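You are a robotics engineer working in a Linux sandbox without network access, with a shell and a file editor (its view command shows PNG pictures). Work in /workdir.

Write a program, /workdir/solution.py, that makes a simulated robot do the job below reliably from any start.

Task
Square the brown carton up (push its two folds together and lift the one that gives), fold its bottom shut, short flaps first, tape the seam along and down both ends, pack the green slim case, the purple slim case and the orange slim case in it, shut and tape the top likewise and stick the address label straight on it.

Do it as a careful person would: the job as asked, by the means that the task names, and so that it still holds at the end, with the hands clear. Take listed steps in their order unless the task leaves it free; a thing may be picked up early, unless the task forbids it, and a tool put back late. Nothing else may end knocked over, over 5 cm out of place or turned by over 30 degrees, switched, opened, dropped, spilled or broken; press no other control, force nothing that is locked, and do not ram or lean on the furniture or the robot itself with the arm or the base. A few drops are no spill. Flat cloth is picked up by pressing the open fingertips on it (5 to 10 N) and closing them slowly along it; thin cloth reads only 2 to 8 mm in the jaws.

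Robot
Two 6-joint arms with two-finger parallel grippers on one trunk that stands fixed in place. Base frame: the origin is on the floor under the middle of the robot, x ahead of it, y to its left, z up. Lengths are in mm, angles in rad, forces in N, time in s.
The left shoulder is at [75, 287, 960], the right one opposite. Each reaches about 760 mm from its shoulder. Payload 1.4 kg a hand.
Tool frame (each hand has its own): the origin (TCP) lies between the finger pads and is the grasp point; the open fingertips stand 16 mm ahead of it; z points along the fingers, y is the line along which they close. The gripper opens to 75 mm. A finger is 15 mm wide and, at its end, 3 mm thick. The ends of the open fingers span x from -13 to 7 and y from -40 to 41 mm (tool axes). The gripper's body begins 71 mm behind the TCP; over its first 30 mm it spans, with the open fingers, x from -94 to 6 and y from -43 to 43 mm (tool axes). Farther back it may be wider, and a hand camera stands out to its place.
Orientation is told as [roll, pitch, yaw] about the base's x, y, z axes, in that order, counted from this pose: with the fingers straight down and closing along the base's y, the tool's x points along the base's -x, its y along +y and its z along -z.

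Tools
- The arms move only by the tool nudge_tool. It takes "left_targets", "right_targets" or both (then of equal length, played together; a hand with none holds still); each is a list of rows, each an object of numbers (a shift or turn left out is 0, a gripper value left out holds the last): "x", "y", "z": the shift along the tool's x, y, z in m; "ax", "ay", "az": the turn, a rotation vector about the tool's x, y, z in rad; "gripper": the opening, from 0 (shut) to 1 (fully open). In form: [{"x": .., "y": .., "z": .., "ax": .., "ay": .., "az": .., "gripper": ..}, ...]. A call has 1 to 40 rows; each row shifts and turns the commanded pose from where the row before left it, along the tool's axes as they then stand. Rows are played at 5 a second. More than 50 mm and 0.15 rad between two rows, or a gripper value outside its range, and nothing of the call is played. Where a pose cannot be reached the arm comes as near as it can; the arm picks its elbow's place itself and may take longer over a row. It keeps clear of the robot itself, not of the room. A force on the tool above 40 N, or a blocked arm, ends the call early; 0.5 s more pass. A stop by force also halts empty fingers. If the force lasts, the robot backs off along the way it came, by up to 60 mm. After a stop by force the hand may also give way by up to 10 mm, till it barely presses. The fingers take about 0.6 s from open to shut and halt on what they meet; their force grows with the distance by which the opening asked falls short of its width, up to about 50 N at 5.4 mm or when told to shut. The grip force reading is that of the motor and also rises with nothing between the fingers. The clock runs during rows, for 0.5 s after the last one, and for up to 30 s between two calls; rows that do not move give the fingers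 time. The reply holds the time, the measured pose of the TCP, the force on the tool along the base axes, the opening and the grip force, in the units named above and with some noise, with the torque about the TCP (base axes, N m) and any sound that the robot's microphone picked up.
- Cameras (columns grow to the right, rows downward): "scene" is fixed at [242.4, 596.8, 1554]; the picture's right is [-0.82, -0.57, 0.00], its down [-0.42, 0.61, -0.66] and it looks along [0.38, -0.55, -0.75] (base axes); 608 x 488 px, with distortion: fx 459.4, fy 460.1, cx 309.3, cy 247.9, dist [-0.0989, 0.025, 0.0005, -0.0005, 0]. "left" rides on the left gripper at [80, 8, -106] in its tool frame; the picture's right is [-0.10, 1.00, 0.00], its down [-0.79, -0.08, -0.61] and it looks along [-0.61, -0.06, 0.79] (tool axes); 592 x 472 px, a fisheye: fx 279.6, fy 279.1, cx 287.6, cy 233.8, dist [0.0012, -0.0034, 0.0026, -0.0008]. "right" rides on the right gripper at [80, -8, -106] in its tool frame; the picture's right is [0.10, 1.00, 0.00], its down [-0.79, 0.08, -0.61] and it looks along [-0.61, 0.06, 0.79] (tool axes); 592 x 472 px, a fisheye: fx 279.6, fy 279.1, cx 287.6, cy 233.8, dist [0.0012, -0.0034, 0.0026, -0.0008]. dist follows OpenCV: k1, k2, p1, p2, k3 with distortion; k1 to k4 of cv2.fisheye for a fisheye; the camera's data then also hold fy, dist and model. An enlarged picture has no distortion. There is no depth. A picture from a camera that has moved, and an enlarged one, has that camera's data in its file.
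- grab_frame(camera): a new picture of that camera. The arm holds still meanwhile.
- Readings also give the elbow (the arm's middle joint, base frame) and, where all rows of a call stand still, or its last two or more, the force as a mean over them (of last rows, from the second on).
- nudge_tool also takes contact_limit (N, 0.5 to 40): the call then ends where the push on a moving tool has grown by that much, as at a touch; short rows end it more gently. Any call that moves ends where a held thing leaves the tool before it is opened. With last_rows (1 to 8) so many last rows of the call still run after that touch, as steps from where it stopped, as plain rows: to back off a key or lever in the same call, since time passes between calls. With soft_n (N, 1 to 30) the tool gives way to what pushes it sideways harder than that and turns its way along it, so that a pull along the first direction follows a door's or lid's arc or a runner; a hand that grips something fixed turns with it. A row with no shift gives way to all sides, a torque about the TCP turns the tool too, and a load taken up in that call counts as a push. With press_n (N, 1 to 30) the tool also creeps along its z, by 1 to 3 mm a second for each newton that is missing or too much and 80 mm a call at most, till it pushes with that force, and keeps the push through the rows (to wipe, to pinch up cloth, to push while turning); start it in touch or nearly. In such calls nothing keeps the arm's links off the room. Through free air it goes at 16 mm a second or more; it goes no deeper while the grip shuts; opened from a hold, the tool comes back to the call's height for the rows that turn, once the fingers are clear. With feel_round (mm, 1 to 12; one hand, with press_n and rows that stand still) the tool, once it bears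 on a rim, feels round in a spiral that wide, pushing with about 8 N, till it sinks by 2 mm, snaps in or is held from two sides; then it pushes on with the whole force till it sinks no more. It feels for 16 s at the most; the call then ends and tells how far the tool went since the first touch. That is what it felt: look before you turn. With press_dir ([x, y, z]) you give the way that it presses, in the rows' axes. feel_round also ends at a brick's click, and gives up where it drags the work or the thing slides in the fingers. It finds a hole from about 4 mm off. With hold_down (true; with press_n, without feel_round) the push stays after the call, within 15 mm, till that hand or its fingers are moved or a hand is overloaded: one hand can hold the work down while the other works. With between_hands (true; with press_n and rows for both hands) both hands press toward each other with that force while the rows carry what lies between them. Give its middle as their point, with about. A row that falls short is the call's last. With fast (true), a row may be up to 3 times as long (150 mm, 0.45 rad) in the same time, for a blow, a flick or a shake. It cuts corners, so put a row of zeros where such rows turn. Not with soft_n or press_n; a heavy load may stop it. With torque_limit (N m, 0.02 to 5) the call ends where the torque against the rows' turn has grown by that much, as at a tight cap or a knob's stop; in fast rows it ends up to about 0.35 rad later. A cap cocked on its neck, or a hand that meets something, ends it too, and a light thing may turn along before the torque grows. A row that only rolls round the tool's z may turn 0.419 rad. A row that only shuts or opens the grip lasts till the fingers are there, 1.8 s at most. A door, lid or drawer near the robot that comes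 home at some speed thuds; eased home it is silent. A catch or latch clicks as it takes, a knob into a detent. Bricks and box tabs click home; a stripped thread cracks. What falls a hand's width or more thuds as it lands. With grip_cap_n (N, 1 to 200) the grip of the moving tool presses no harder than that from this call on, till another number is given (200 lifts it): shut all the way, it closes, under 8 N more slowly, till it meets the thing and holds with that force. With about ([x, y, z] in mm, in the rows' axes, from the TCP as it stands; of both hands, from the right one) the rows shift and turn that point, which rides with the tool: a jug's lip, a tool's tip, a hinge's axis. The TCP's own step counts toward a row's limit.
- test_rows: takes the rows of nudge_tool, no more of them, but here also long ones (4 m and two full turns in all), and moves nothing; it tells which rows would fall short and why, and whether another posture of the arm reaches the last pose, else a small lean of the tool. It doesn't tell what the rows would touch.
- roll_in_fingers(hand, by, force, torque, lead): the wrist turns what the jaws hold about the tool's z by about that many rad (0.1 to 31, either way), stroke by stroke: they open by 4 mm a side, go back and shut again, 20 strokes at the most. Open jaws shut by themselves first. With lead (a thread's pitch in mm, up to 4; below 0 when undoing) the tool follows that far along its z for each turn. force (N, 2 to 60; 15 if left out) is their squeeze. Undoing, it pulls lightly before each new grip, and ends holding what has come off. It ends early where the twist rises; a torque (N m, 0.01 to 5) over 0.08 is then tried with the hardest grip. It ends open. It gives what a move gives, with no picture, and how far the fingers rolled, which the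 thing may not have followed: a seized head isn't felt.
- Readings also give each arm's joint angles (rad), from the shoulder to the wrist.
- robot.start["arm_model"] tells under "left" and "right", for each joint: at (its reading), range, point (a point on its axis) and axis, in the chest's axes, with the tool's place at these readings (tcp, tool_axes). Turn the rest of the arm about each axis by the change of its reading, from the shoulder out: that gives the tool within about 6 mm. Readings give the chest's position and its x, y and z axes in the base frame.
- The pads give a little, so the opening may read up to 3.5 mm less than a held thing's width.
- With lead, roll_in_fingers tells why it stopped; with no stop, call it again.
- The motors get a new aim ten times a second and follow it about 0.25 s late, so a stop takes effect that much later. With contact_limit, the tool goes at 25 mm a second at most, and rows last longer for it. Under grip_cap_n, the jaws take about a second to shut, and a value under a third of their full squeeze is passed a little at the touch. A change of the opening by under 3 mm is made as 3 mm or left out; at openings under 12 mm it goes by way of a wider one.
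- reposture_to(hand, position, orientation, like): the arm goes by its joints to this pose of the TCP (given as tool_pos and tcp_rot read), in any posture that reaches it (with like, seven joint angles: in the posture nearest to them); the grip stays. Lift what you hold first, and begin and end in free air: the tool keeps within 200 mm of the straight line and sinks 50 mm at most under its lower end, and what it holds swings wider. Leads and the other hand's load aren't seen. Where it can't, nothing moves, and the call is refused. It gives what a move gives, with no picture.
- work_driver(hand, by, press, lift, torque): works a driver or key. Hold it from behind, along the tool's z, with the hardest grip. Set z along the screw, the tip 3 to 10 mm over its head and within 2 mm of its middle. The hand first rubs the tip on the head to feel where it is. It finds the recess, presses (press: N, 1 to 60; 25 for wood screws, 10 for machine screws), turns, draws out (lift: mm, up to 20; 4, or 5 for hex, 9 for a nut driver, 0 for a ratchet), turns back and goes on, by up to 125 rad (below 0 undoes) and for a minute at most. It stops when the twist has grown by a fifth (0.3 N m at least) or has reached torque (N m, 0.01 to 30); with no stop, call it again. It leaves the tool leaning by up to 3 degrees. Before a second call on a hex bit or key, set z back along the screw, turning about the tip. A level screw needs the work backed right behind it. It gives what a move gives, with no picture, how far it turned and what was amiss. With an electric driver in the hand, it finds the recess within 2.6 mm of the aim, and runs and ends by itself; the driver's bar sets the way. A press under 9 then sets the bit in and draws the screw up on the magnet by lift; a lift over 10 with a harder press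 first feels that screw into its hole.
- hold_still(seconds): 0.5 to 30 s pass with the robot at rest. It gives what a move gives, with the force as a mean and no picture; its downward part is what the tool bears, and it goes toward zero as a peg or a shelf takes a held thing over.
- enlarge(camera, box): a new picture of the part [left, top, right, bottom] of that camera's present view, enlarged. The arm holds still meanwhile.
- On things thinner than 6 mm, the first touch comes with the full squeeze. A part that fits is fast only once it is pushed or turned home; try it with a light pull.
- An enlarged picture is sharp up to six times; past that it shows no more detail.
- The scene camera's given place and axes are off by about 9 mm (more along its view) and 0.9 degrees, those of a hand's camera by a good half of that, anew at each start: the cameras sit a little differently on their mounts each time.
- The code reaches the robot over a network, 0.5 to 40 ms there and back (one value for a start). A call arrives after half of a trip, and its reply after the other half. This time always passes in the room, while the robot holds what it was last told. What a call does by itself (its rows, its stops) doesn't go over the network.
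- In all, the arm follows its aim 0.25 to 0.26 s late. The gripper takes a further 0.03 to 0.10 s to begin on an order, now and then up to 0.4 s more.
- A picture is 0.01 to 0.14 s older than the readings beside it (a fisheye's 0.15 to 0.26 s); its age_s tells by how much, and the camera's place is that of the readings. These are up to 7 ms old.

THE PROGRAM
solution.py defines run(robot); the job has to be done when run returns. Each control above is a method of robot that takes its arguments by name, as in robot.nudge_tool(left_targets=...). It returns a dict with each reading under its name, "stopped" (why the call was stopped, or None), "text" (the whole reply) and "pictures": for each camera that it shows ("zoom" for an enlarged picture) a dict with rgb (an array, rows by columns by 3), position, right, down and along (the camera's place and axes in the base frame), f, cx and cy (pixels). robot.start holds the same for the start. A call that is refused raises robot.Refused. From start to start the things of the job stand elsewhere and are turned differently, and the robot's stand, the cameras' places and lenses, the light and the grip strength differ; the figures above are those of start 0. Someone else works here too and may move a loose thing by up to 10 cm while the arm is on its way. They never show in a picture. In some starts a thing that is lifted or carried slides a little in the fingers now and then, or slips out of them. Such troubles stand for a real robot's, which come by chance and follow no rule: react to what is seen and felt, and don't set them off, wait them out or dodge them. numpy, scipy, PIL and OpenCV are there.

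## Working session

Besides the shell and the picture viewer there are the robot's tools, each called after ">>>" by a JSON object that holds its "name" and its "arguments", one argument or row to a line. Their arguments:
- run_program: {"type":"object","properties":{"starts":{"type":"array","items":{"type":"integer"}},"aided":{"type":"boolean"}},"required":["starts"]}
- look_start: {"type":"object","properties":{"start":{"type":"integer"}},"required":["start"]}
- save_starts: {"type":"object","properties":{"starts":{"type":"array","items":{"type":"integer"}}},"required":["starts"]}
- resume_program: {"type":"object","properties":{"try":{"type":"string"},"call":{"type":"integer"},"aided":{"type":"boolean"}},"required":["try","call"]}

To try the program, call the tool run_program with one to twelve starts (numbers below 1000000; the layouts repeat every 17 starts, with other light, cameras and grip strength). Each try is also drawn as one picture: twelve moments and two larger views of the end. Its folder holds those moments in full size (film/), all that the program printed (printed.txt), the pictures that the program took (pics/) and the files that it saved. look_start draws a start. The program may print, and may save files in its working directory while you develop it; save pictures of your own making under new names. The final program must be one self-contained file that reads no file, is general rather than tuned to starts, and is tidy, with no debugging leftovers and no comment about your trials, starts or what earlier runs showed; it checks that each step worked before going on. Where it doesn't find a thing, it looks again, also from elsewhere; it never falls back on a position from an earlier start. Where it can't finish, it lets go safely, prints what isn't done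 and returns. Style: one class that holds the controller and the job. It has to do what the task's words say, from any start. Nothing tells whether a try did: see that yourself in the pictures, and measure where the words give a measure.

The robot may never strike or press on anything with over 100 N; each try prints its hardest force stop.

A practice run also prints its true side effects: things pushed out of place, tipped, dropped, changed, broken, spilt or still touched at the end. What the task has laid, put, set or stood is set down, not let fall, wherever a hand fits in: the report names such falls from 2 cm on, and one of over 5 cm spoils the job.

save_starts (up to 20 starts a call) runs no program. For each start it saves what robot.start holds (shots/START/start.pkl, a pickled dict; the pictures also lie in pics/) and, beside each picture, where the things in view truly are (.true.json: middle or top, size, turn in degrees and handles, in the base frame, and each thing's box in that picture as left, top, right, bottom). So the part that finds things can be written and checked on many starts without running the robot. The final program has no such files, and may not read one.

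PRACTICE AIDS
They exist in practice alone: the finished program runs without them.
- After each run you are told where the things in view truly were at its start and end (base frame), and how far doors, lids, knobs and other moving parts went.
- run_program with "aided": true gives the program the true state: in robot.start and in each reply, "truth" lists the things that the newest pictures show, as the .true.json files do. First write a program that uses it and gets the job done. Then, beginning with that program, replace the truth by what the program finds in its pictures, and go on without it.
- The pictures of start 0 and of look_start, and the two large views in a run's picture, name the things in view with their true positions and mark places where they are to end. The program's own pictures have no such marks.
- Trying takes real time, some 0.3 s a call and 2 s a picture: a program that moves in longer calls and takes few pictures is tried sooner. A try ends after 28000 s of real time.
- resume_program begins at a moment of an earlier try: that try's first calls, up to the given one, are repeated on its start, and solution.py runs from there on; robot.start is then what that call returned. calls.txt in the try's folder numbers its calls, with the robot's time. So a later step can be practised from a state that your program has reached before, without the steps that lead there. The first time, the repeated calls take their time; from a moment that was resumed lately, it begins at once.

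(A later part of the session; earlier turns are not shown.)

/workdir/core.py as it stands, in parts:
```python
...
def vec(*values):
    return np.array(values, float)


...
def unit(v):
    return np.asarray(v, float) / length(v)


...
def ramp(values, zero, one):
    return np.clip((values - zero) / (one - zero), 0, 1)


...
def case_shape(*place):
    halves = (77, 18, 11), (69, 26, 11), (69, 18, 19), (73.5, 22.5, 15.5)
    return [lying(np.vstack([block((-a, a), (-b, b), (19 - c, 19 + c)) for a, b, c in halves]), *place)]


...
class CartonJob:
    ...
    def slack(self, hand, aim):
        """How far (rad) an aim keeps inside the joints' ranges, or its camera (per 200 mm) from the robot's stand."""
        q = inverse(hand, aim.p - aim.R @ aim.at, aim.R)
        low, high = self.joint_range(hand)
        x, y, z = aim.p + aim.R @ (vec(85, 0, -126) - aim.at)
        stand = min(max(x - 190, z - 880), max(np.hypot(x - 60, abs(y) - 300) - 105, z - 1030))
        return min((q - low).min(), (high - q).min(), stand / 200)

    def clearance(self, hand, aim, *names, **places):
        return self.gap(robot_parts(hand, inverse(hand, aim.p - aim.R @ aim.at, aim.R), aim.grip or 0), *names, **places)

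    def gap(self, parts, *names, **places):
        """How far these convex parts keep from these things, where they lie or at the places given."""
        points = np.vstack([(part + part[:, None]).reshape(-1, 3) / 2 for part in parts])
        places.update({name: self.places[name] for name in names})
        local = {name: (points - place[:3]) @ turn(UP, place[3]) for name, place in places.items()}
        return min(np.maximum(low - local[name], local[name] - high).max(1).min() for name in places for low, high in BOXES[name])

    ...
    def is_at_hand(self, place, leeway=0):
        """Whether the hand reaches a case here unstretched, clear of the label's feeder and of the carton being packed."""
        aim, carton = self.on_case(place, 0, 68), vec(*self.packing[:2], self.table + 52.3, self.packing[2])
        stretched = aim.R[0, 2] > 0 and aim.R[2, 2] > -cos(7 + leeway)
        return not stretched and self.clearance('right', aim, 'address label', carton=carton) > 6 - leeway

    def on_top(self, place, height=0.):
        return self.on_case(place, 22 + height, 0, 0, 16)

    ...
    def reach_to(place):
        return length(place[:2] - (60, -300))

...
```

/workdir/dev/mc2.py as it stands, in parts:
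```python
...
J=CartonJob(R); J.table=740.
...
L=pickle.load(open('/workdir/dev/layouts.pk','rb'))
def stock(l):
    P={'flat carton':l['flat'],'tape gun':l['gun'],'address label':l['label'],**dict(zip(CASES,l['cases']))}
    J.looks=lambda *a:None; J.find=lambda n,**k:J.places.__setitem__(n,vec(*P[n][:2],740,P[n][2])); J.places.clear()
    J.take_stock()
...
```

View /workdir/dev/a.png

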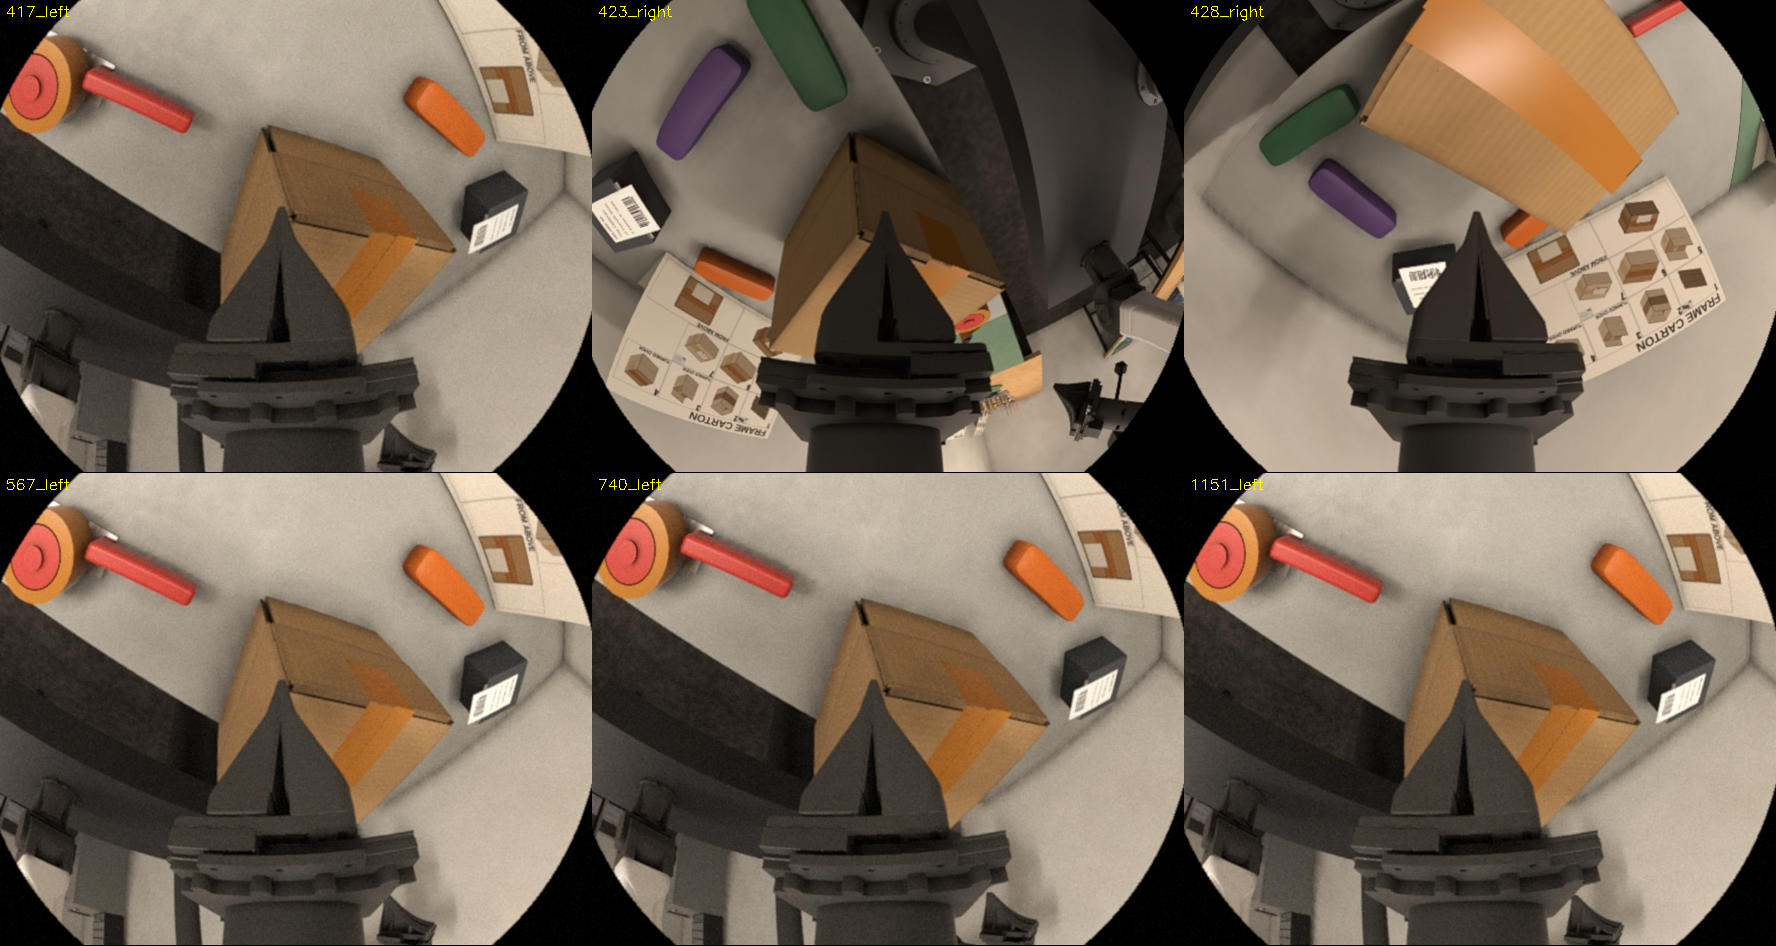

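```bash
cd /workdir; python3 - <<'E'
import cv2,numpy as np
P='runs/136_start134/pics/'
def m(f,pts):
    im=np.log(cv2.blur(cv2.imread(P+f)[:,:,::-1],(5,5))+3.)
    return [im[y,x] for x,y in pts]
for f,pts in (('417_left.png',[(392,218),(330,205),(425,232)]),('417_left.png',[(378,205),(322,190),(412,215)]),('417_left.png',[(368,196),(312,178),(398,198)]),('1151_left.png',[(385,222),(325,205),(420,232)]),('423_right.png',[(350,240),(298,215),(388,262)])):
    mid,a,b=m(f,pts); d=mid-(a+b)/2; print(f,np.exp(mid).round(),np.exp(a).round(),np.exp(b).round(),d.round(2),'score',(d[0]+max(-d[2],d[0]-d[1])).round(2))
E
ls runs | tail -50 | tr '\n' ' '; grep -h "check_tape" runs/13[0-5]*/trace.txt | sort | uniq -c; grep -l "gap" runs/12[4-9]*/printed.txt runs/13*/printed.txt
```

```text
417_left.png [133.  78.  35.] [112.  83.  52.] [118.  87.  56.] [ 0.15 -0.09 -0.43] score 0.58
417_left.png [134.  82.  39.] [117.  87.  55.] [120.  87.  55.] [ 0.12 -0.06 -0.34] score 0.47
417_left.png [129.  80.  40.] [118.  87.  55.] [120.  88.  56.] [ 0.08 -0.09 -0.33] score 0.41
1151_left.png [141.  85.  38.] [124.  92.  59.] [128.  94.  61.] [ 0.11 -0.09 -0.46] score 0.57
423_right.png [66. 38. 10.] [55. 42. 28.] [64. 46. 28.] [ 0.11 -0.15 -1.03] score 1.14
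127_start103 127_start104 127_start105 127_start106 127_start107 127_start108 127_start109 127_start111 127_start112 127_start97 128_start104 129_start113 129_start114 129_start115 129_start116 129_start117 129_start118 129_start119 129_start120 129_start121 129_start122 129_start123 129_start124 130_start8 131_start25 131_start42 131_start8 132_start204 132_start205 132_start206 132_start208 132_start210 132_start214 132_start217 132_start219 133_start206 134_start206 135_start204 136_start125 136_start126 136_start127 136_start128 136_start129 136_start130 136_start131 136_start132 136_start133 136_start134 136_start135 136_start136       1 #1021 t1431 check_tape:1519<g:143<seal:1544 l p[446,228,924] e[-3,-2,0] r[0,0,0] F[0,0,0] g0 m0.12
      1 #1022 t1433 check_tape:1520<g:143<seal:1544 l p[448,229,865] e[-1,-1,0] r[0,0,-1] F[0,0,0] g0 m0.12
      1 #1024 t1435 retreat:929<check_tape:1522<g:143<seal:1544 l p[449,229,1037] e[1,0,-3] r[-1,-4,1] F[0,0,1] g0 m-0.11
      1 #1025 t1439 park:792<check_tape:1523<g:143<seal:1544 l p[212,461,1018] e[-1,-1,4] r[1,0,0] F[3,1,-3] g0 m0.45
      1 #1027 t1442 check_tape:1519<g:143<seal:1544 r p[310,-66,921] e[1,0,-4] r[0,0,1] F[0,0,2] g0 m0.27
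      1 #1028 t1444 check_tape:1520<g:143<seal:1544 r p[311,-65,863] e[3,0,-1] r[0,0,0] F[0,0,1] g0 m0.49
      1 #1030 t1446 retreat:929<check_tape:1522<g:143<seal:1544 r p[312,-68,1041] e[1,-3,1] r[6,-7,-2] F[0,0,-1] g0 m-0.25
      1 #1031 t1449 park:792<check_tape:1523<g:143<seal:1544 r p[265,-257,1024] e[0,0,2] r[0,-1,0] F[0,0,-2] g0 m0.32
      1 #1033 t1453 see_tape:1503<check_tape:1524<g:143 r p[399,-5,916] e[-3,1,1] r[0,0,0] F[0,0,0] g0 m0.01
      1 #1036 t1457 park:792<see_tape:1505<check_tape:1524<g:143 r p[263,-253,1026] e[-3,4,4] r[0,-1,0] F[1,0,-3] g0 m0.32
      1 #1143 t1564 check_tape:1519<g:143<seal:1544 l p[462,200,926] e[0,-2,0] r[0,0,0] F[0,0,0] g0 m0.01
      1 #1144 t1566 check_tape:1520<g:143<seal:1544 l p[463,200,866] e[1,-1,0] r[0,0,-1] F[0,0,0] g0 m0.01
      1 #1146 t1568 retreat:929<check_tape:1522<g:143<seal:1544 l p[463,202,1041] e[1,2,0] r[0,-4,1] F[0,0,0] g0 m-0.12
      1 #1147 t1572 park:792<check_tape:1523<g:143<seal:1544 l p[212,460,1018] e[-1,-2,3] r[1,0,0] F[3,2,-3] g0 m0.45
      1 #1149 t1575 check_tape:1519<g:143<seal:1544 r p[303,-87,926] e[-1,-1,0] r[0,0,0] F[0,0,0] g0 m0.33
      1 #1150 t1577 check_tape:1520<g:143<seal:1544 r p[305,-86,866] e[1,0,0] r[0,0,1] F[0,0,0] g0 m0.56
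      1 #1152 t1579 retreat:929<check_tape:1522<g:143<seal:1544 r p[305,-88,1043] e[0,-2,2] r[4,-6,-1] F[0,0,-1] g0 m-0.16
      1 #1153 t1582 park:792<check_tape:1523<g:143<seal:1544 r p[266,-255,1025] e[0,2,3] r[0,-1,0] F[0,0,-2] g0 m0.35
      1 #1155 t1586 see_tape:1503<check_tape:1524<g:143 r p[400,-32,915] e[0,1,-1] r[-1,0,0] F[0,0,0] g0 m0.12
      1 #1158 t1589 park:792<see_tape:1505<check_tape:1524<g:143 r p[266,-253,1025] e[0,4,3] r[0,-1,0] F[0,-1,-2] g0 m0.35
      1 #360 t575 check_tape:1519<g:143<seal:1544 l p[463,197,1009] e[-1,-2,-1] r[0,-2,0] F[0,0,0] g0 m-0.06
      1 #361 t571 check_tape:1519<g:143<seal:1544 l p[465,193,1009] e[-2,-2,-1] r[0,0,0] F[0,0,0] g0 m0.04
      1 #361 t577 check_tape:1520<g:143<seal:1544 l p[465,198,954] e[1,-1,4] r[0,-1,0] F[0,0,-2] g0 m0.11
      1 #362 t573 check_tape:1520<g:143<seal:1544 l p[467,195,945] e[0,-1,-5] r[1,0,-1] F[-1,0,2] g0 m0.05
      1 #363 t578 retreat:929<check_tape:1522<g:143<seal:1544 l p[464,195,1043] e[-1,-2,3] r[-1,-6,0] F[0,0,-1] g0 m-0.19
      1 #364 t574 retreat:929<check_tape:1522<g:143<seal:1544 l p[468,195,1040] e[1,1,-1] r[0,-4,1] F[0,0,0] g0 m-0.14
      1 #364 t583 park:792<check_tape:1523<g:143<seal:1544 l p[212,463,1019] e[-1,1,4] r[1,0,0] F[2,1,-2] g0 m0.44
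      1 #365 t579 park:792<check_tape:1523<g:143<seal:1544 l p[213,461,1019] e[0,-1,4] r[1,0,0] F[2,1,-3] g0 m0.45
      1 #366 t586 check_tape:1519<g:143<seal:1544 r p[302,-86,1008] e[-2,2,-1] r[0,0,0] F[0,0,1] g0 m0.03
      1 #367 t582 check_tape:1519<g:143<seal:1544 r p[298,-89,1009] e[-2,-1,-2] r[0,0,0] F[0,0,1] g0 m-0.02
      1 #367 t587 check_tape:1520<g:143<seal:1544 r p[303,-86,946] e[-2,2,-3] r[-1,0,1] F[0,0,2] g0 m0.28
      1 #368 t584 check_tape:1520<g:143<seal:1544 r p[301,-88,948] e[2,0,-3] r[0,0,0] F[0,0,1] g0 m0.23
      1 #369 t589 retreat:929<check_tape:1522<g:143<seal:1544 r p[301,-87,1040] e[-2,-1,0] r[3,-4,-1] F[0,0,0] g0 m-0.13
      1 #370 t585 retreat:929<check_tape:1522<g:143<seal:1544 r p[299,-90,1045] e[-2,-3,4] r[4,-6,-2] F[0,1,-2] g0 m-0.16
      1 #370 t592 park:792<check_tape:1523<g:143<seal:1544 r p[265,-256,1024] e[-1,1,2] r[0,-1,0] F[1,0,-2] g0 m0.35
      1 #371 t588 park:792<check_tape:1523<g:143<seal:1544 r p[266,-259,1025] e[0,-2,3] r[0,-1,0] F[1,1,-2] g0 m0.34
      1 #372 t596 see_tape:1503<check_tape:1524<g:143 r p[398,-36,1003] e[-4,-1,3] r[4,-6,0] F[1,0,-1] g0 m-0.39
      1 #373 t592 see_tape:1503<check_tape:1524<g:143 r p[396,-38,1002] e[-2,-1,1] r[5,-6,0] F[0,0,-1] g0 m-0.39
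      1 #375 t599 park:792<see_tape:1505<check_tape:1524<g:143 r p[266,-256,1025] e[0,0,3] r[0,-1,0] F[1,0,-2] g0 m0.35
      1 #376 t595 park:792<see_tape:1505<check_tape:1524<g:143 r p[266,-259,1025] e[0,-2,3] r[0,-1,0] F[1,1,-2] g0 m0.34
      1 #377 t594 check_tape:1519<g:143<seal:1544 l p[458,217,1007] e[-4,-5,-2] r[0,0,0] F[0,1,0] g0 m-0.00
      1 #378 t596 check_tape:1520<g:143<seal:1544 l p[461,218,946] e[-1,-4,-2] r[0,0,-1] F[0,0,1] g0 m0.06
      1 #380 t598 retreat:929<check_tape:1522<g:143<seal:1544 l p[462,218,1039] e[1,-1,0] r[-1,-5,0] F[0,0,0] g0 m-0.16
      1 #381 t602 park:792<check_tape:1523<g:143<seal:1544 l p[209,462,1017] e[-4,0,3] r[1,0,1] F[3,1,-3] g0 m0.45
      1 #382 t600 check_tape:1519<g:143<seal:1544 l p[452,192,1006] e[-1,-6,0] r[0,0,0] F[0,1,0] g0 m0.02
      1 #383 t602 check_tape:1520<g:143<seal:1544 l p[454,193,945] e[1,-5,-1] r[0,0,-1] F[0,1,1] g0 m0.02
      1 #383 t605 check_tape:1519<g:143<seal:1544 r p[301,-65,1007] e[-1,-1,-2] r[1,-2,0] F[0,0,1] g0 m-0.05
      1 #384 t607 check_tape:1520<g:143<seal:1544 r p[302,-64,952] e[0,1,3] r[0,-1,1] F[0,0,-2] g0 m0.20
      1 #385 t604 retreat:929<check_tape:1522<g:143<seal:1544 l p[450,191,1035] e[-4,-2,-2] r[0,-3,0] F[0,0,0] g0 m-0.11
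      1 #386 t608 park:792<check_tape:1523<g:143<seal:1544 l p[213,458,1020] e[0,-3,5] r[1,0,0] F[3,2,-4] g0 m0.45
      1 #386 t608 retreat:929<check_tape:1522<g:143<seal:1544 r p[301,-66,1046] e[-2,-3,7] r[6,-7,-1] F[0,1,-4] g0 m-0.19
      1 #387 t611 park:792<check_tape:1523<g:143<seal:1544 r p[262,-255,1025] e[-3,1,3] r[0,-1,0] F[1,0,-3] g0 m0.32
      1 #388 t611 check_tape:1519<g:143<seal:1544 r p[282,-82,1004] e[0,0,-1] r[0,0,0] F[0,0,1] g0 m0.05
      1 #389 t613 check_tape:1520<g:143<seal:1544 r p[284,-81,941] e[2,1,-5] r[0,0,0] F[0,0,2] g0 m0.30
      1 #389 t615 see_tape:1503<check_tape:1524<g:143 r p[398,-9,996] e[-1,3,-2] r[6,-8,-1] F[0,-1,1] g0 m-0.45
      1 #391 t614 retreat:929<check_tape:1522<g:143<seal:1544 r p[283,-81,1038] e[-1,0,1] r[3,-3,-1] F[0,0,-1] g0 m-0.09
      1 #392 t617 park:792<check_tape:1523<g:143<seal:1544 r p[265,-256,1024] e[0,1,3] r[0,-1,0] F[1,0,-2] g0 m0.35
      1 #392 t618 park:792<see_tape:1505<check_tape:1524<g:143 r p[265,-257,1025] e[-1,0,3] r[0,-1,0] F[1,1,-2] g0 m0.32
      1 #394 t621 see_tape:1503<check_tape:1524<g:143 r p[379,-33,997] e[-2,0,1] r[3,-4,0] F[0,0,-1] g0 m-0.20
      1 #397 t625 park:792<see_tape:1505<check_tape:1524<g:143 r p[267,-256,1025] e[1,1,3] r[0,-1,0] F[0,0,-2] g0 m0.35
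      1 #440 t696 check_tape:1519<g:143<seal:1544 l p[452,182,1008] e[-3,-3,-2] r[0,0,0] F[0,0,1] g0 m0.02
      1 #441 t697 check_tape:1520<g:143<seal:1544 l p[454,180,946] e[-1,-6,-4] r[0,0,-1] F[0,1,1] g0 m0.10
      1 #443 t696 check_tape:1519<g:143<seal:1544 l p[438,187,1009] e[-2,-1,-1] r[0,0,0] F[0,0,0] g0 m0.05
      1 #443 t699 retreat:929<check_tape:1522<g:143<seal:1544 l p[455,180,1037] e[1,0,-4] r[-1,-4,0] F[0,0,1] g0 m-0.14
      1 #444 t698 check_tape:1520<g:143<seal:1544 l p[440,187,948] e[-1,-1,-2] r[0,0,0] F[0,0,1] g0 m0.05
      1 #444 t703 park:792<check_tape:1523<g:143<seal:1544 l p[212,461,1018] e[-1,0,3] r[1,0,0] F[2,1,-2] g0 m0.45
      1 #446 t700 retreat:929<check_tape:1522<g:143<seal:1544 l p[440,188,1039] e[1,1,-2] r[0,-2,1] F[0,0,1] g0 m-0.09
      1 #446 t706 check_tape:1519<g:143<seal:1544 r p[285,-93,1008] e[-1,2,-2] r[-1,0,1] F[0,0,1] g0 m0.05
      1 #447 t704 park:792<check_tape:1523<g:143<seal:1544 l p[213,459,1016] e[0,-3,1] r[0,0,0] F[1,1,-2] g0 m0.45
      1 #447 t708 check_tape:1520<g:143<seal:1544 r p[285,-94,948] e[-1,1,-2] r[0,-1,1] F[0,0,1] g0 m0.29
      1 #449 t707 check_tape:1519<g:143<seal:1544 r p[277,-99,1011] e[-2,-2,1] r[0,0,0] F[0,0,0] g0 m0.03
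      1 #449 t710 retreat:929<check_tape:1522<g:143<seal:1544 r p[287,-98,1042] e[1,-4,1] r[2,-3,-1] F[0,1,-1] g0 m-0.08
      1 #450 t709 check_tape:1520<g:143<seal:1544 r p[279,-100,946] e[0,-2,-4] r[-1,0,1] F[0,0,2] g0 m0.27
      1 #450 t712 park:792<check_tape:1523<g:143<seal:1544 r p[265,-259,1023] e[0,-2,2] r[0,-1,0] F[1,1,-2] g0 m0.35
      1 #452 t710 retreat:929<check_tape:1522<g:143<seal:1544 r p[276,-103,1043] e[-2,-3,2] r[3,-5,-1] F[0,1,-1] g0 m-0.12
      1 #452 t716 see_tape:1503<check_tape:1524<g:143 r p[383,-45,999] e[-2,1,-1] r[3,-4,0] F[0,0,0] g0 m-0.18
      1 #453 t713 park:792<check_tape:1523<g:143<seal:1544 r p[264,-257,1023] e[-2,0,1] r[0,-1,0] F[1,0,-1] g0 m0.35
      1 #455 t717 see_tape:1503<check_tape:1524<g:143 r p[373,-45,1002] e[-2,0,3] r[3,-4,0] F[0,0,-1] g0 m-0.18
      1 #455 t720 park:792<see_tape:1505<check_tape:1524<g:143 r p[266,-257,1022] e[0,0,0] r[0,0,0] F[0,0,0] g0 m0.35
      1 #458 t720 park:792<see_tape:1505<check_tape:1524<g:143 r p[264,-256,1023] e[-1,1,1] r[0,-1,0] F[0,0,-1] g0 m0.35
      1 #573 t864 check_tape:1519<g:143<seal:1544 l p[482,221,1006] e[-2,-5,-2] r[0,0,0] F[0,1,0] g0 m0.01
      1 #574 t866 check_tape:1520<g:143<seal:1544 l p[486,223,943] e[2,-3,-5] r[0,0,-1] F[-1,0,2] g0 m0.09
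      1 #576 t867 retreat:929<check_tape:1522<g:143<seal:1544 l p[484,223,1035] e[-2,0,-3] r[-1,-5,0] F[0,0,1] g0 m-0.18
      1 #577 t871 park:792<check_tape:1523<g:143<seal:1544 l p[211,460,1015] e[-2,-2,1] r[1,0,0] F[2,1,-2] g0 m0.45
      1 #579 t875 check_tape:1519<g:143<seal:1544 r p[354,-75,1008] e[0,0,0] r[3,-4,0] F[0,0,0] g0 m-0.13
      1 #580 t876 check_tape:1520<g:143<seal:1544 r p[355,-74,945] e[1,1,-3] r[0,0,0] F[0,0,1] g0 m0.15
      1 #582 t878 retreat:929<check_tape:1522<g:143<seal:1544 r p[354,-76,1042] e[-1,-2,3] r[6,-9,-2] F[0,0,-2] g0 m-0.37
      1 #583 t881 park:792<check_tape:1523<g:143<seal:1544 r p[264,-256,1023] e[-1,1,1] r[0,-1,0] F[0,0,-1] g0 m0.35
      1 #585 t885 see_tape:1503<check_tape:1524<g:143 r p[441,-9,996] e[-4,4,-1] r[8,-11,-1] F[0,-1,0] g0 m-0.35
      1 #588 t889 park:792<see_tape:1505<check_tape:1524<g:143 r p[264,-257,1024] e[-2,0,2] r[0,-1,0] F[1,0,-2] g0 m0.35
      1 #804 t1173 check_tape:1519<g:143<seal:1544 l p[445,205,925] e[-2,-5,-1] r[0,0,0] F[0,1,0] g0 m0.10
      1 #805 t1175 check_tape:1520<g:143<seal:1544 l p[447,204,866] e[0,-6,0] r[0,0,-1] F[0,1,0] g0 m0.10
      1 #807 t1175 check_tape:1519<g:143<seal:1544 l p[455,198,921] e[-2,-5,0] r[0,1,0] F[0,1,0] g0 m0.08
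      1 #807 t1177 retreat:929<check_tape:1522<g:143<seal:1544 l p[445,205,1046] e[-1,1,5] r[0,-2,0] F[1,0,-2] g0 m-0.06
      1 #808 t1177 check_tape:1520<g:143<seal:1544 l p[459,197,863] e[2,-6,1] r[0,0,-1] F[0,1,0] g0 m0.08
      1 #808 t1181 park:792<check_tape:1523<g:143<seal:1544 l p[211,459,1018] e[-2,-2,4] r[1,0,0] F[4,2,-3] g0 m0.45
      1 #810 t1179 retreat:929<check_tape:1522<g:143<seal:1544 l p[458,199,1034] e[-1,2,-3] r[0,-2,0] F[0,0,1] g0 m-0.10
      1 #810 t1185 check_tape:1519<g:143<seal:1544 r p[298,-84,926] e[-2,0,0] r[0,1,0] F[0,0,0] g0 m0.31
      1 #811 t1183 park:792<check_tape:1523<g:143<seal:1544 l p[211,462,1017] e[-2,0,2] r[1,0,0] F[2,1,-2] g0 m0.45
      1 #811 t1186 check_tape:1520<g:143<seal:1544 r p[302,-81,867] e[1,2,1] r[0,0,0] F[0,0,-1] g0 m0.53
      1 #813 t1187 check_tape:1519<g:143<seal:1544 r p[302,-91,918] e[-3,-3,-3] r[0,0,0] F[0,0,2] g0 m0.35
      1 #813 t1188 retreat:929<check_tape:1522<g:143<seal:1544 r p[300,-83,1045] e[-2,-1,4] r[5,-6,-1] F[0,0,-2] g0 m-0.18
      1 #814 t1188 check_tape:1520<g:143<seal:1544 r p[305,-89,860] e[0,-1,-1] r[0,-1,0] F[0,0,1] g0 m0.57
      1 #814 t1191 park:792<check_tape:1523<g:143<seal:1544 r p[265,-257,1025] e[0,0,3] r[0,-1,0] F[1,0,-2] g0 m0.34
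      1 #816 t1191 retreat:929<check_tape:1522<g:143<seal:1544 r p[306,-93,1037] e[2,-4,0] r[3,-5,-1] F[0,1,0] g0 m-0.12
      1 #816 t1195 see_tape:1503<check_tape:1524<g:143 r p[392,-26,914] e[-3,0,-2] r[0,0,0] F[0,0,1] g0 m0.10
      1 #817 t1193 park:792<check_tape:1523<g:143<seal:1544 r p[265,-257,1025] e[0,0,3] r[0,-1,0] F[1,0,-2] g0 m0.35
      1 #819 t1197 see_tape:1503<check_tape:1524<g:143 r p[399,-35,912] e[-2,-3,0] r[0,0,0] F[0,0,0] g0 m0.15
      1 #819 t1198 park:792<see_tape:1505<check_tape:1524<g:143 r p[265,-257,1026] e[0,0,4] r[0,-1,0] F[1,1,-3] g0 m0.34
      1 #822 t1200 park:792<see_tape:1505<check_tape:1524<g:143 r p[269,-256,1024] e[4,1,2] r[0,-1,0] F[0,0,-1] g0 m0.35
      1 #974 t1393 check_tape:1519<g:143<seal:1544 l p[451,210,927] e[-4,-1,1] r[0,0,0] F[1,0,-1] g0 m0.11
      1 #975 t1395 check_tape:1520<g:143<seal:1544 l p[456,207,867] e[1,-4,1] r[0,0,-1] F[0,1,0] g0 m0.11
      1 #977 t1397 retreat:929<check_tape:1522<g:143<seal:1544 l p[455,207,1039] e[-1,0,-2] r[-1,-3,0] F[0,0,1] g0 m-0.11
      1 #978 t1402 park:792<check_tape:1523<g:143<seal:1544 l p[213,462,1017] e[0,1,2] r[1,0,0] F[1,0,-1] g0 m0.45
      1 #980 t1405 check_tape:1519<g:143<seal:1544 r p[303,-82,926] e[-4,0,0] r[0,0,0] F[0,0,0] g0 m0.34
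      1 #981 t1407 check_tape:1520<g:143<seal:1544 r p[305,-80,867] e[-1,1,1] r[0,0,0] F[0,0,-1] g0 m0.57
      1 #983 t1409 retreat:929<check_tape:1522<g:143<seal:1544 r p[303,-83,1043] e[-2,-2,2] r[3,-5,-1] F[0,0,-1] g0 m-0.14
      1 #984 t1412 park:792<check_tape:1523<g:143<seal:1544 r p[266,-258,1025] e[0,-1,3] r[0,-1,0] F[1,1,-2] g0 m0.35
      1 #986 t1416 see_tape:1503<check_tape:1524<g:143 r p[401,-25,917] e[-1,0,1] r[0,0,0] F[0,0,0] g0 m0.12
      1 #989 t1419 park:792<see_tape:1505<check_tape:1524<g:143 r p[266,-257,1024] e[1,0,2] r[0,-1,0] F[0,1,-2] g0 m0.35
     12 -- check_tape True
runs/132_start204/printed.txt
runs/136_start134/printed.txt
```

```bash
cd /workdir; cat runs/132_start204/printed.txt; cat dev/fake.py | head -30; cat dev/mc2.py | head -60; grep -n "def robot_parts" -A22 src/*.py | cut -d- -f3- ; grep -n "def leaned" -A8 src/*.py | cut -d- -f3-; grep -n "packing" src129/6_open.py
```

```text
Trouble: the near flap did not fold.
Trouble: the far flap did not fold.
Trouble: the fingers found no gap between the cases.
Trouble: the fingers found no gap between the cases.
Trouble: the fingers found no gap between the cases.
Trouble: the fingers found no gap between the cases.
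Trouble: the fingers found no gap between the cases.
Trouble: the fingers found no gap between the cases.
Not done: packing the cases, shutting and taping the top, sticking the label on.
"""ideal robot for dry runs: follows its command exactly"""
import sys,os,pickle; os.makedirs('/tmp/dry',exist_ok=True); os.chdir('/tmp/dry'); sys.path.insert(0,'/workdir/dev')
from h import *
class Fake:
    Refused=Exception
    def __init__(s,n):
        s.start=pickle.load(open(f'/workdir/shots/{n}/start.pkl','rb')); s.r=dict(s.start)
        s.P={h:forward(h,np.delete(s.r[h+'_joint angles'],2)) for h in HANDS}
    def nudge_tool(s,**k):
        for h in HANDS:
            p,R=s.P[h]
            for w in k.get(h+'_targets',[]):
                p=p+R@vec(*[w.get(a,0) for a in'xyz'])*1000; R=R@matrix([w.get(a,0) for a in('ax','ay','az')])
                if 'gripper' in w: s.r[h+'_grip_width']=w['gripper']*75
            s.P[h]=p,R; s.r[h+'_joint angles']=np.insert(inverse(h,p,R),2,0); s.r[h+'_tool_pos']=p; s.r[h+'_tcp_rot']=Rotation.from_matrix(R@FINGERS_DOWN).as_euler('xyz')
        return dict(s.r,stopped=None,text='')
    def grab_frame(s,camera): return dict(s.r,stopped=None,text='')
    def hold_still(s,seconds): return dict(s.r,stopped=None,text='')
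    def reposture_to(s,**k): return dict(s.r,stopped=None,text="")
if __name__=='__main__':
    s=Dev(Fake(4)); s.nopics=1; t=time.time(); S=s.survey(); print(time.time()-t); print(open('trace.txt').read()[-500:])
    s=Dev(Fake(4)); im=[]
    for c in CAMERAS:
        x=s.look(c); m=hidden(x,5); a=x['rgb'].copy(); a[m,0]=160; im.append(cv2.resize(a,(500,400)))
    cv2.imwrite('/workdir/dev/a.png',np.hstack(im)[:,:,::-1])
import sys,pickle; sys.path.insert(0,'/workdir')
from core import *
import core
np.set_printoptions(precision=2,suppress=True,linewidth=200)
class R: start=pickle.load(open('/workdir/shots/4/start.pkl','rb')); Refused=Exception
J=CartonJob(R); J.table=740.
core.BOXES['shut carton']=[((-114,-89,-53),(114,89,53))]
L=pickle.load(open('/workdir/dev/layouts.pk','rb'))
def stock(l):
    P={'flat carton':l['flat'],'tape gun':l['gun'],'address label':l['label'],**dict(zip(CASES,l['cases']))}
    J.looks=lambda *a:None; J.find=lambda n,**k:J.places.__setitem__(n,vec(*P[n][:2],740,P[n][2])); J.places.clear()
    J.take_stock()
def miss(hand,aim):
    q=J.solve(hand,aim,np.clip(inverse(hand,aim.p-aim.R@aim.at,aim.R),LOW,HIGH)); p,Rr=forward(hand,q)
    return length(p+Rr@aim.at-aim.p),np.degrees(length(rotvec(Rr@aim.R.T)))
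def cl(w): return min(J.clearance('right',J.at_feeder(*a),**{'shut carton':vec(*w[:2],792.3,w[2])}) for a in ((35,8,25,30),(0,0,20,30)))
if __name__=='__main__':
    for k,l in L.items():
        if k==8: continue
        stock(l); print(k,'work',J.work.round(),'packing',J.packing.round(),'room',np.round(J.room),'label',l['label'],'clear %.0f'%cl(J.work))
    print('label clearance, carton at work (385,y,23) for y=110,150,190; columns heading -45..15')
    for x in (520,580,660):
        for y in (-200,-150,-110,-60,0):
            o=[]
            for h in (-45,-30,-15,0,15):
                J.places['address label']=vec(x,y,740,h); o.append('/'.join('%3.0f'%cl((385,yy,23)) for yy in(110,150,190)))
            print(x,y,' | '.join(o))
    print('label laying / shove reach with the carton further left')
    for w in ((385,110,23),(385,150,23),(385,190,23),(440,150,28),(440,190,28)):
        J.places['carton']=vec(w[0],w[1],792.3,w[2],90,90,90,90,90); m,u,v=J.box()
        A=[('right',J.pinch(m-(42+b)*u+43*v+(52.5+h)*UP,u,30)) for b,h in((0,95),(0,14),(40,16),(50,60))]+[('left',J.on_label(*a)) for a in((120,-40,125),(35,30,70),(35,0,0),(-45,26,0),(45,-26,0))]+list(J.pinched(vec(*w),0,72).items())
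        print(w,' '.join('%s%.2f'%(h[0],J.slack(h,a)) for h,a in A))
src/1_vision.py:58:def robot_parts(hand, q, opening):
    """Point clouds of the arm's convex parts: fingers, rail and motor first."""
    places, axes, p, R = chain(hand, q)
    profile = ((16, -5, 2), (-12, -31, 7), (-33, -50, 16), (-51, -95, 24), (-70, -95, 26))
    parts = [np.vstack([block((x, 7), (s * opening / 2, s * (opening / 2 + thick)), (z,)) for z, x, thick in pair])
             for s in (1, -1) for pair in zip(profile, profile[1:])]
    parts += [block((-97, -45, 7), (-44, 0, 44), (-68, -92)), rod(vec(-46, 0, -90), vec(-46, 0, -200), 34),
              rod(vec(-20, 8 * SIDE[hand], -126), vec(105, 8 * SIDE[hand], -126), 22)]
    links = [rod(places[i] - 30 * unit(places[i + 1] - places[i]), places[i + 1] + 30 * unit(places[i + 1] - places[i]), 52)
             for i in (1, 2, 3)]
    bend = places[2] + turn(axes[2], -45) @ (places[3] - places[2]) * .3
    links += [np.vstack([rod(places[2], bend, 55), rod(bend, places[3], 45)]),
              rod(places[4], places[4] + 102 * SIDE[hand] * axes[4], 38)]
    return [part @ R.T + p for part in parts] + links


def hidden(shot, margin):
    """Where the arms, or the screens named in the picture, hide the room."""
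    mask = np.zeros(shot['rgb'].shape[:2], np.uint8)
    parts = [part for hand, (q, opening) in shot['arms'].items()
             for part in robot_parts(hand, q, opening)[:9 if hand == shot['camera'] else None]]
    for part in parts + shot.get('screens', []):
        local = (part - shot['place']) @ shot['axes']
src/0_geometry.py:77:def leaned(x, top=ZERO):
    """Tool axes with the fingers down and x along `x`, then the wrist leaned toward `top` by its length in degrees."""
    x = unit(x)
    return matrix(np.radians(cross(UP, top))) @ np.column_stack([x, cross(-UP, x), -UP])


def shifted(aim, by=ZERO, **changes):
    return aim._replace(**{'p': aim.p + by, 'grip': None, **changes})

19:        self.packing = vec(max(x - 25, 385), np.clip(self.room[0] + 112, 15, 50), 0)
```

```bash
cd /workdir; cat > dev/mc3.py <<'E'
import sys; sys.path.insert(0,'/workdir/dev')
from mc2 import *
J.drag_case=lambda *a:None
stock(L[15]); print(J.packing,J.front)
def goal_for(place):
    back=(60-place[0])*ramp(place[0]-J.front,50,130)
    way=unit((back,-300-place[1]-3*max(place[1]+190-J.packing[1],0),0,0))
    return place+way*np.clip(J.reach_to(place)-470,45,110)
def car(y): return vec(J.packing[0],y,792.3,0)
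for st in ((641,48,-72),(641,48,0),(545,-20,-95),(600,110,-90),(560,60,-60)):
    p=vec(st[0],st[1],740,st[2]); print('start',st)
    for i in range(7):
        if J.is_at_hand(p): print('   at hand',p.round()); break
        g=goal_for(p); o=[]
        for mode in 'own','-90','arm':
            def hd(q):
                q=q.copy()
                if mode=='-90': q[3]=-90
                if mode=='arm': q[3]=np.degrees(np.arctan2(-300-q[1],60-q[0]))
                return q
            A=[J.on_top(hd(q),h) for q in(p,(p+g)/2,g) for h in(0,90)]
            o.append(mode+' '+' '.join('%4.0f'%min(J.clearance('right',a,carton=car(y)) for a in A) for y in(15,70,105,140,170))+' f%3.0f s%.2f'%(min(J.clearance('right',a,'address label') for a in A),min(J.slack('right',a) for a in A)))
        print('  ',p.round()[:2],'|',' | '.join(o),'| case',' '.join('%4.0f'%J.gap(case_shape(*g),carton=car(y)) for y in(105,170)),'feeder %.0f'%J.gap(case_shape(*g),'address label')); p=g
E
python3 dev/mc3.py
```

```text
[385.    28.76   0.  ] 251.33235167889083
start (641, 48, -72)
   [641.  48.] | own  -18  -18  -10   -3    8 f 31 s0.08 | -90  -18  -18   -9    0   12 f 15 s0.09 | arm  -20  -17    2   20   42 f 26 s-0.25 | case   40   59 feeder -15
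   [585. -47.] | own  -48  -12   -6   23   46 f 31 s0.16 | -90  -33  -17    7   15   43 f 29 s0.09 | arm   -2   20   36   60   82 f 19 s0.18 | case   66  131 feeder -0
   [ 512. -129.] | own  -28   14   46   81  111 f 51 s0.58 | -90  -33   22   45   80  110 f 49 s0.64 | arm   10   53   80  115  145 f 30 s0.54 | case   89  154 feeder 26
   at hand [ 473. -152.  740.  -72.]
start (641, 48, 0)
   [641.  48.] | own  -52  -35   -9   26   55 f 20 s-0.25 | -90  -18  -18   -9    0   12 f 15 s0.09 | arm  -20  -17    2   20   42 f 26 s-0.25 | case   37  102 feeder 22
   [585. -47.] | own  -21   30   39   68   98 f 16 s0.07 | -90  -33  -17    7   15   43 f 29 s0.09 | arm   -2   20   36   60   82 f 19 s0.18 | case  119  184 feeder -12
   [ 512. -129.] | own   19   71   98  133  163 f 25 s0.55 | -90  -33   22   45   80  110 f 49 s0.64 | arm   10   53   80  115  145 f 30 s0.54 | case  142  207 feeder 14
   [ 473. -152.] | own   41   86  121  156  186 f 31 s0.61 | -90  -10   39   67  102  132 f 66 s0.74 | arm   18   68  103  138  168 f 40 s0.64 | case  160  225 feeder 45
   at hand [ 432. -170.  740.    0.]
start (545, -20, -95)
   [545. -20.] | own  -62  -42  -18  -13   13 f 50 s0.22 | -90  -66  -45  -24  -13   17 f 51 s0.11 | arm  -33  -11    6   31   53 f 40 s0.06 | case   32   97 feeder 49
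   [494. -94.] | own  -62  -14   21   43   73 f 68 s0.63 | -90  -66  -11   24   42   72 f 65 s0.64 | arm  -17   16   41   74  104 f 47 s0.55 | case   63  128 feeder 67
   [ 461. -125.] | own  -39   16   42   74  104 f 78 s0.73 | -90  -36   19   41   73  103 f 75 s0.74 | arm   -7   38   73  108  138 f 48 s0.61 | case   89  154 feeder 90
   [ 424. -151.] | own  -14   37   65  100  130 f108 s0.76 | -90  -10   37   64   99  129 f103 s0.79 | arm   10   65  100  135  165 f 65 s0.40 | case  109  174 feeder 119
   at hand [ 384. -171.  740.  -95.]
start (600, 110, -90)
   [600. 110.] | own  -30  -33  -33  -30  -25 f 51 s0.01 | -90  -30  -33  -33  -30  -25 f 51 s0.01 | arm  -53  -36  -19  -11   -4 f 56 s-0.25 | case   31   31 feeder 30
   [556.   9.] | own  -65  -42  -31  -19   -9 f 56 s0.16 | -90  -65  -42  -31  -19   -9 f 56 s0.16 | arm  -34  -11   -6   15   33 f 47 s0.15 | case   24   89 feeder 44
   [499. -85.] | own  -65  -20   15   40   63 f 64 s0.61 | -90  -65  -20   15   40   63 f 64 s0.61 | arm  -25   14   37   65   94 f 47 s0.52 | case   56  121 feeder 60
   [ 467. -117.] | own  -44   11   38   65   95 f 73 s0.72 | -90  -44   11   38   65   95 f 73 s0.72 | arm  -13   29   64   99  129 f 48 s0.65 | case   83  148 feeder 81
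   [ 432. -144.] | own  -17   32   57   92  122 f 98 s0.80 | -90  -17   32   57   92  122 f 98 s0.80 | arm    3   58   93  128  158 f 65 s0.45 | case  105  170 feeder 108
   at hand [ 392. -166.  740.  -90.]
start (560, 60, -60)
   [560.  60.] | own  -83  -70  -56  -51  -31 f 67 s0.08 | -90  -55  -55  -33  -33  -26 f 60 s0.09 | arm  -62  -28  -17   -9    6 f 56 s0.08 | case  -12   44 feeder 30
   [512. -39.] | own  -83  -52  -29   -3   27 f 76 s0.50 | -90  -69  -55  -29    6   32 f 66 s0.49 | arm  -42  -14    7   30   49 f 48 s0.24 | case   21   86 feeder 40
   [481. -81.] | own  -71  -32    3   38   62 f 77 s0.48 | -90  -69  -23   12   35   58 f 73 s0.65 | arm  -29    2   26   58   88 f 50 s0.57 | case   54  119 feeder 55
   [ 451. -114.] | own  -55    0   35   66   96 f 78 s0.46 | -90  -46    9   34   61   91 f 83 s0.75 | arm  -19   26   59   94  124 f 62 s0.58 | case   83  148 feeder 74
   [ 417. -143.] | own  -26   29   59   94  124 f 81 s0.46 | -90  -18   32   55   90  120 f106 s0.77 | arm    1   55   90  125  155 f 68 s0.38 | case  106  171 feeder 100
   at hand [ 378. -166.  740.  -60.]
```

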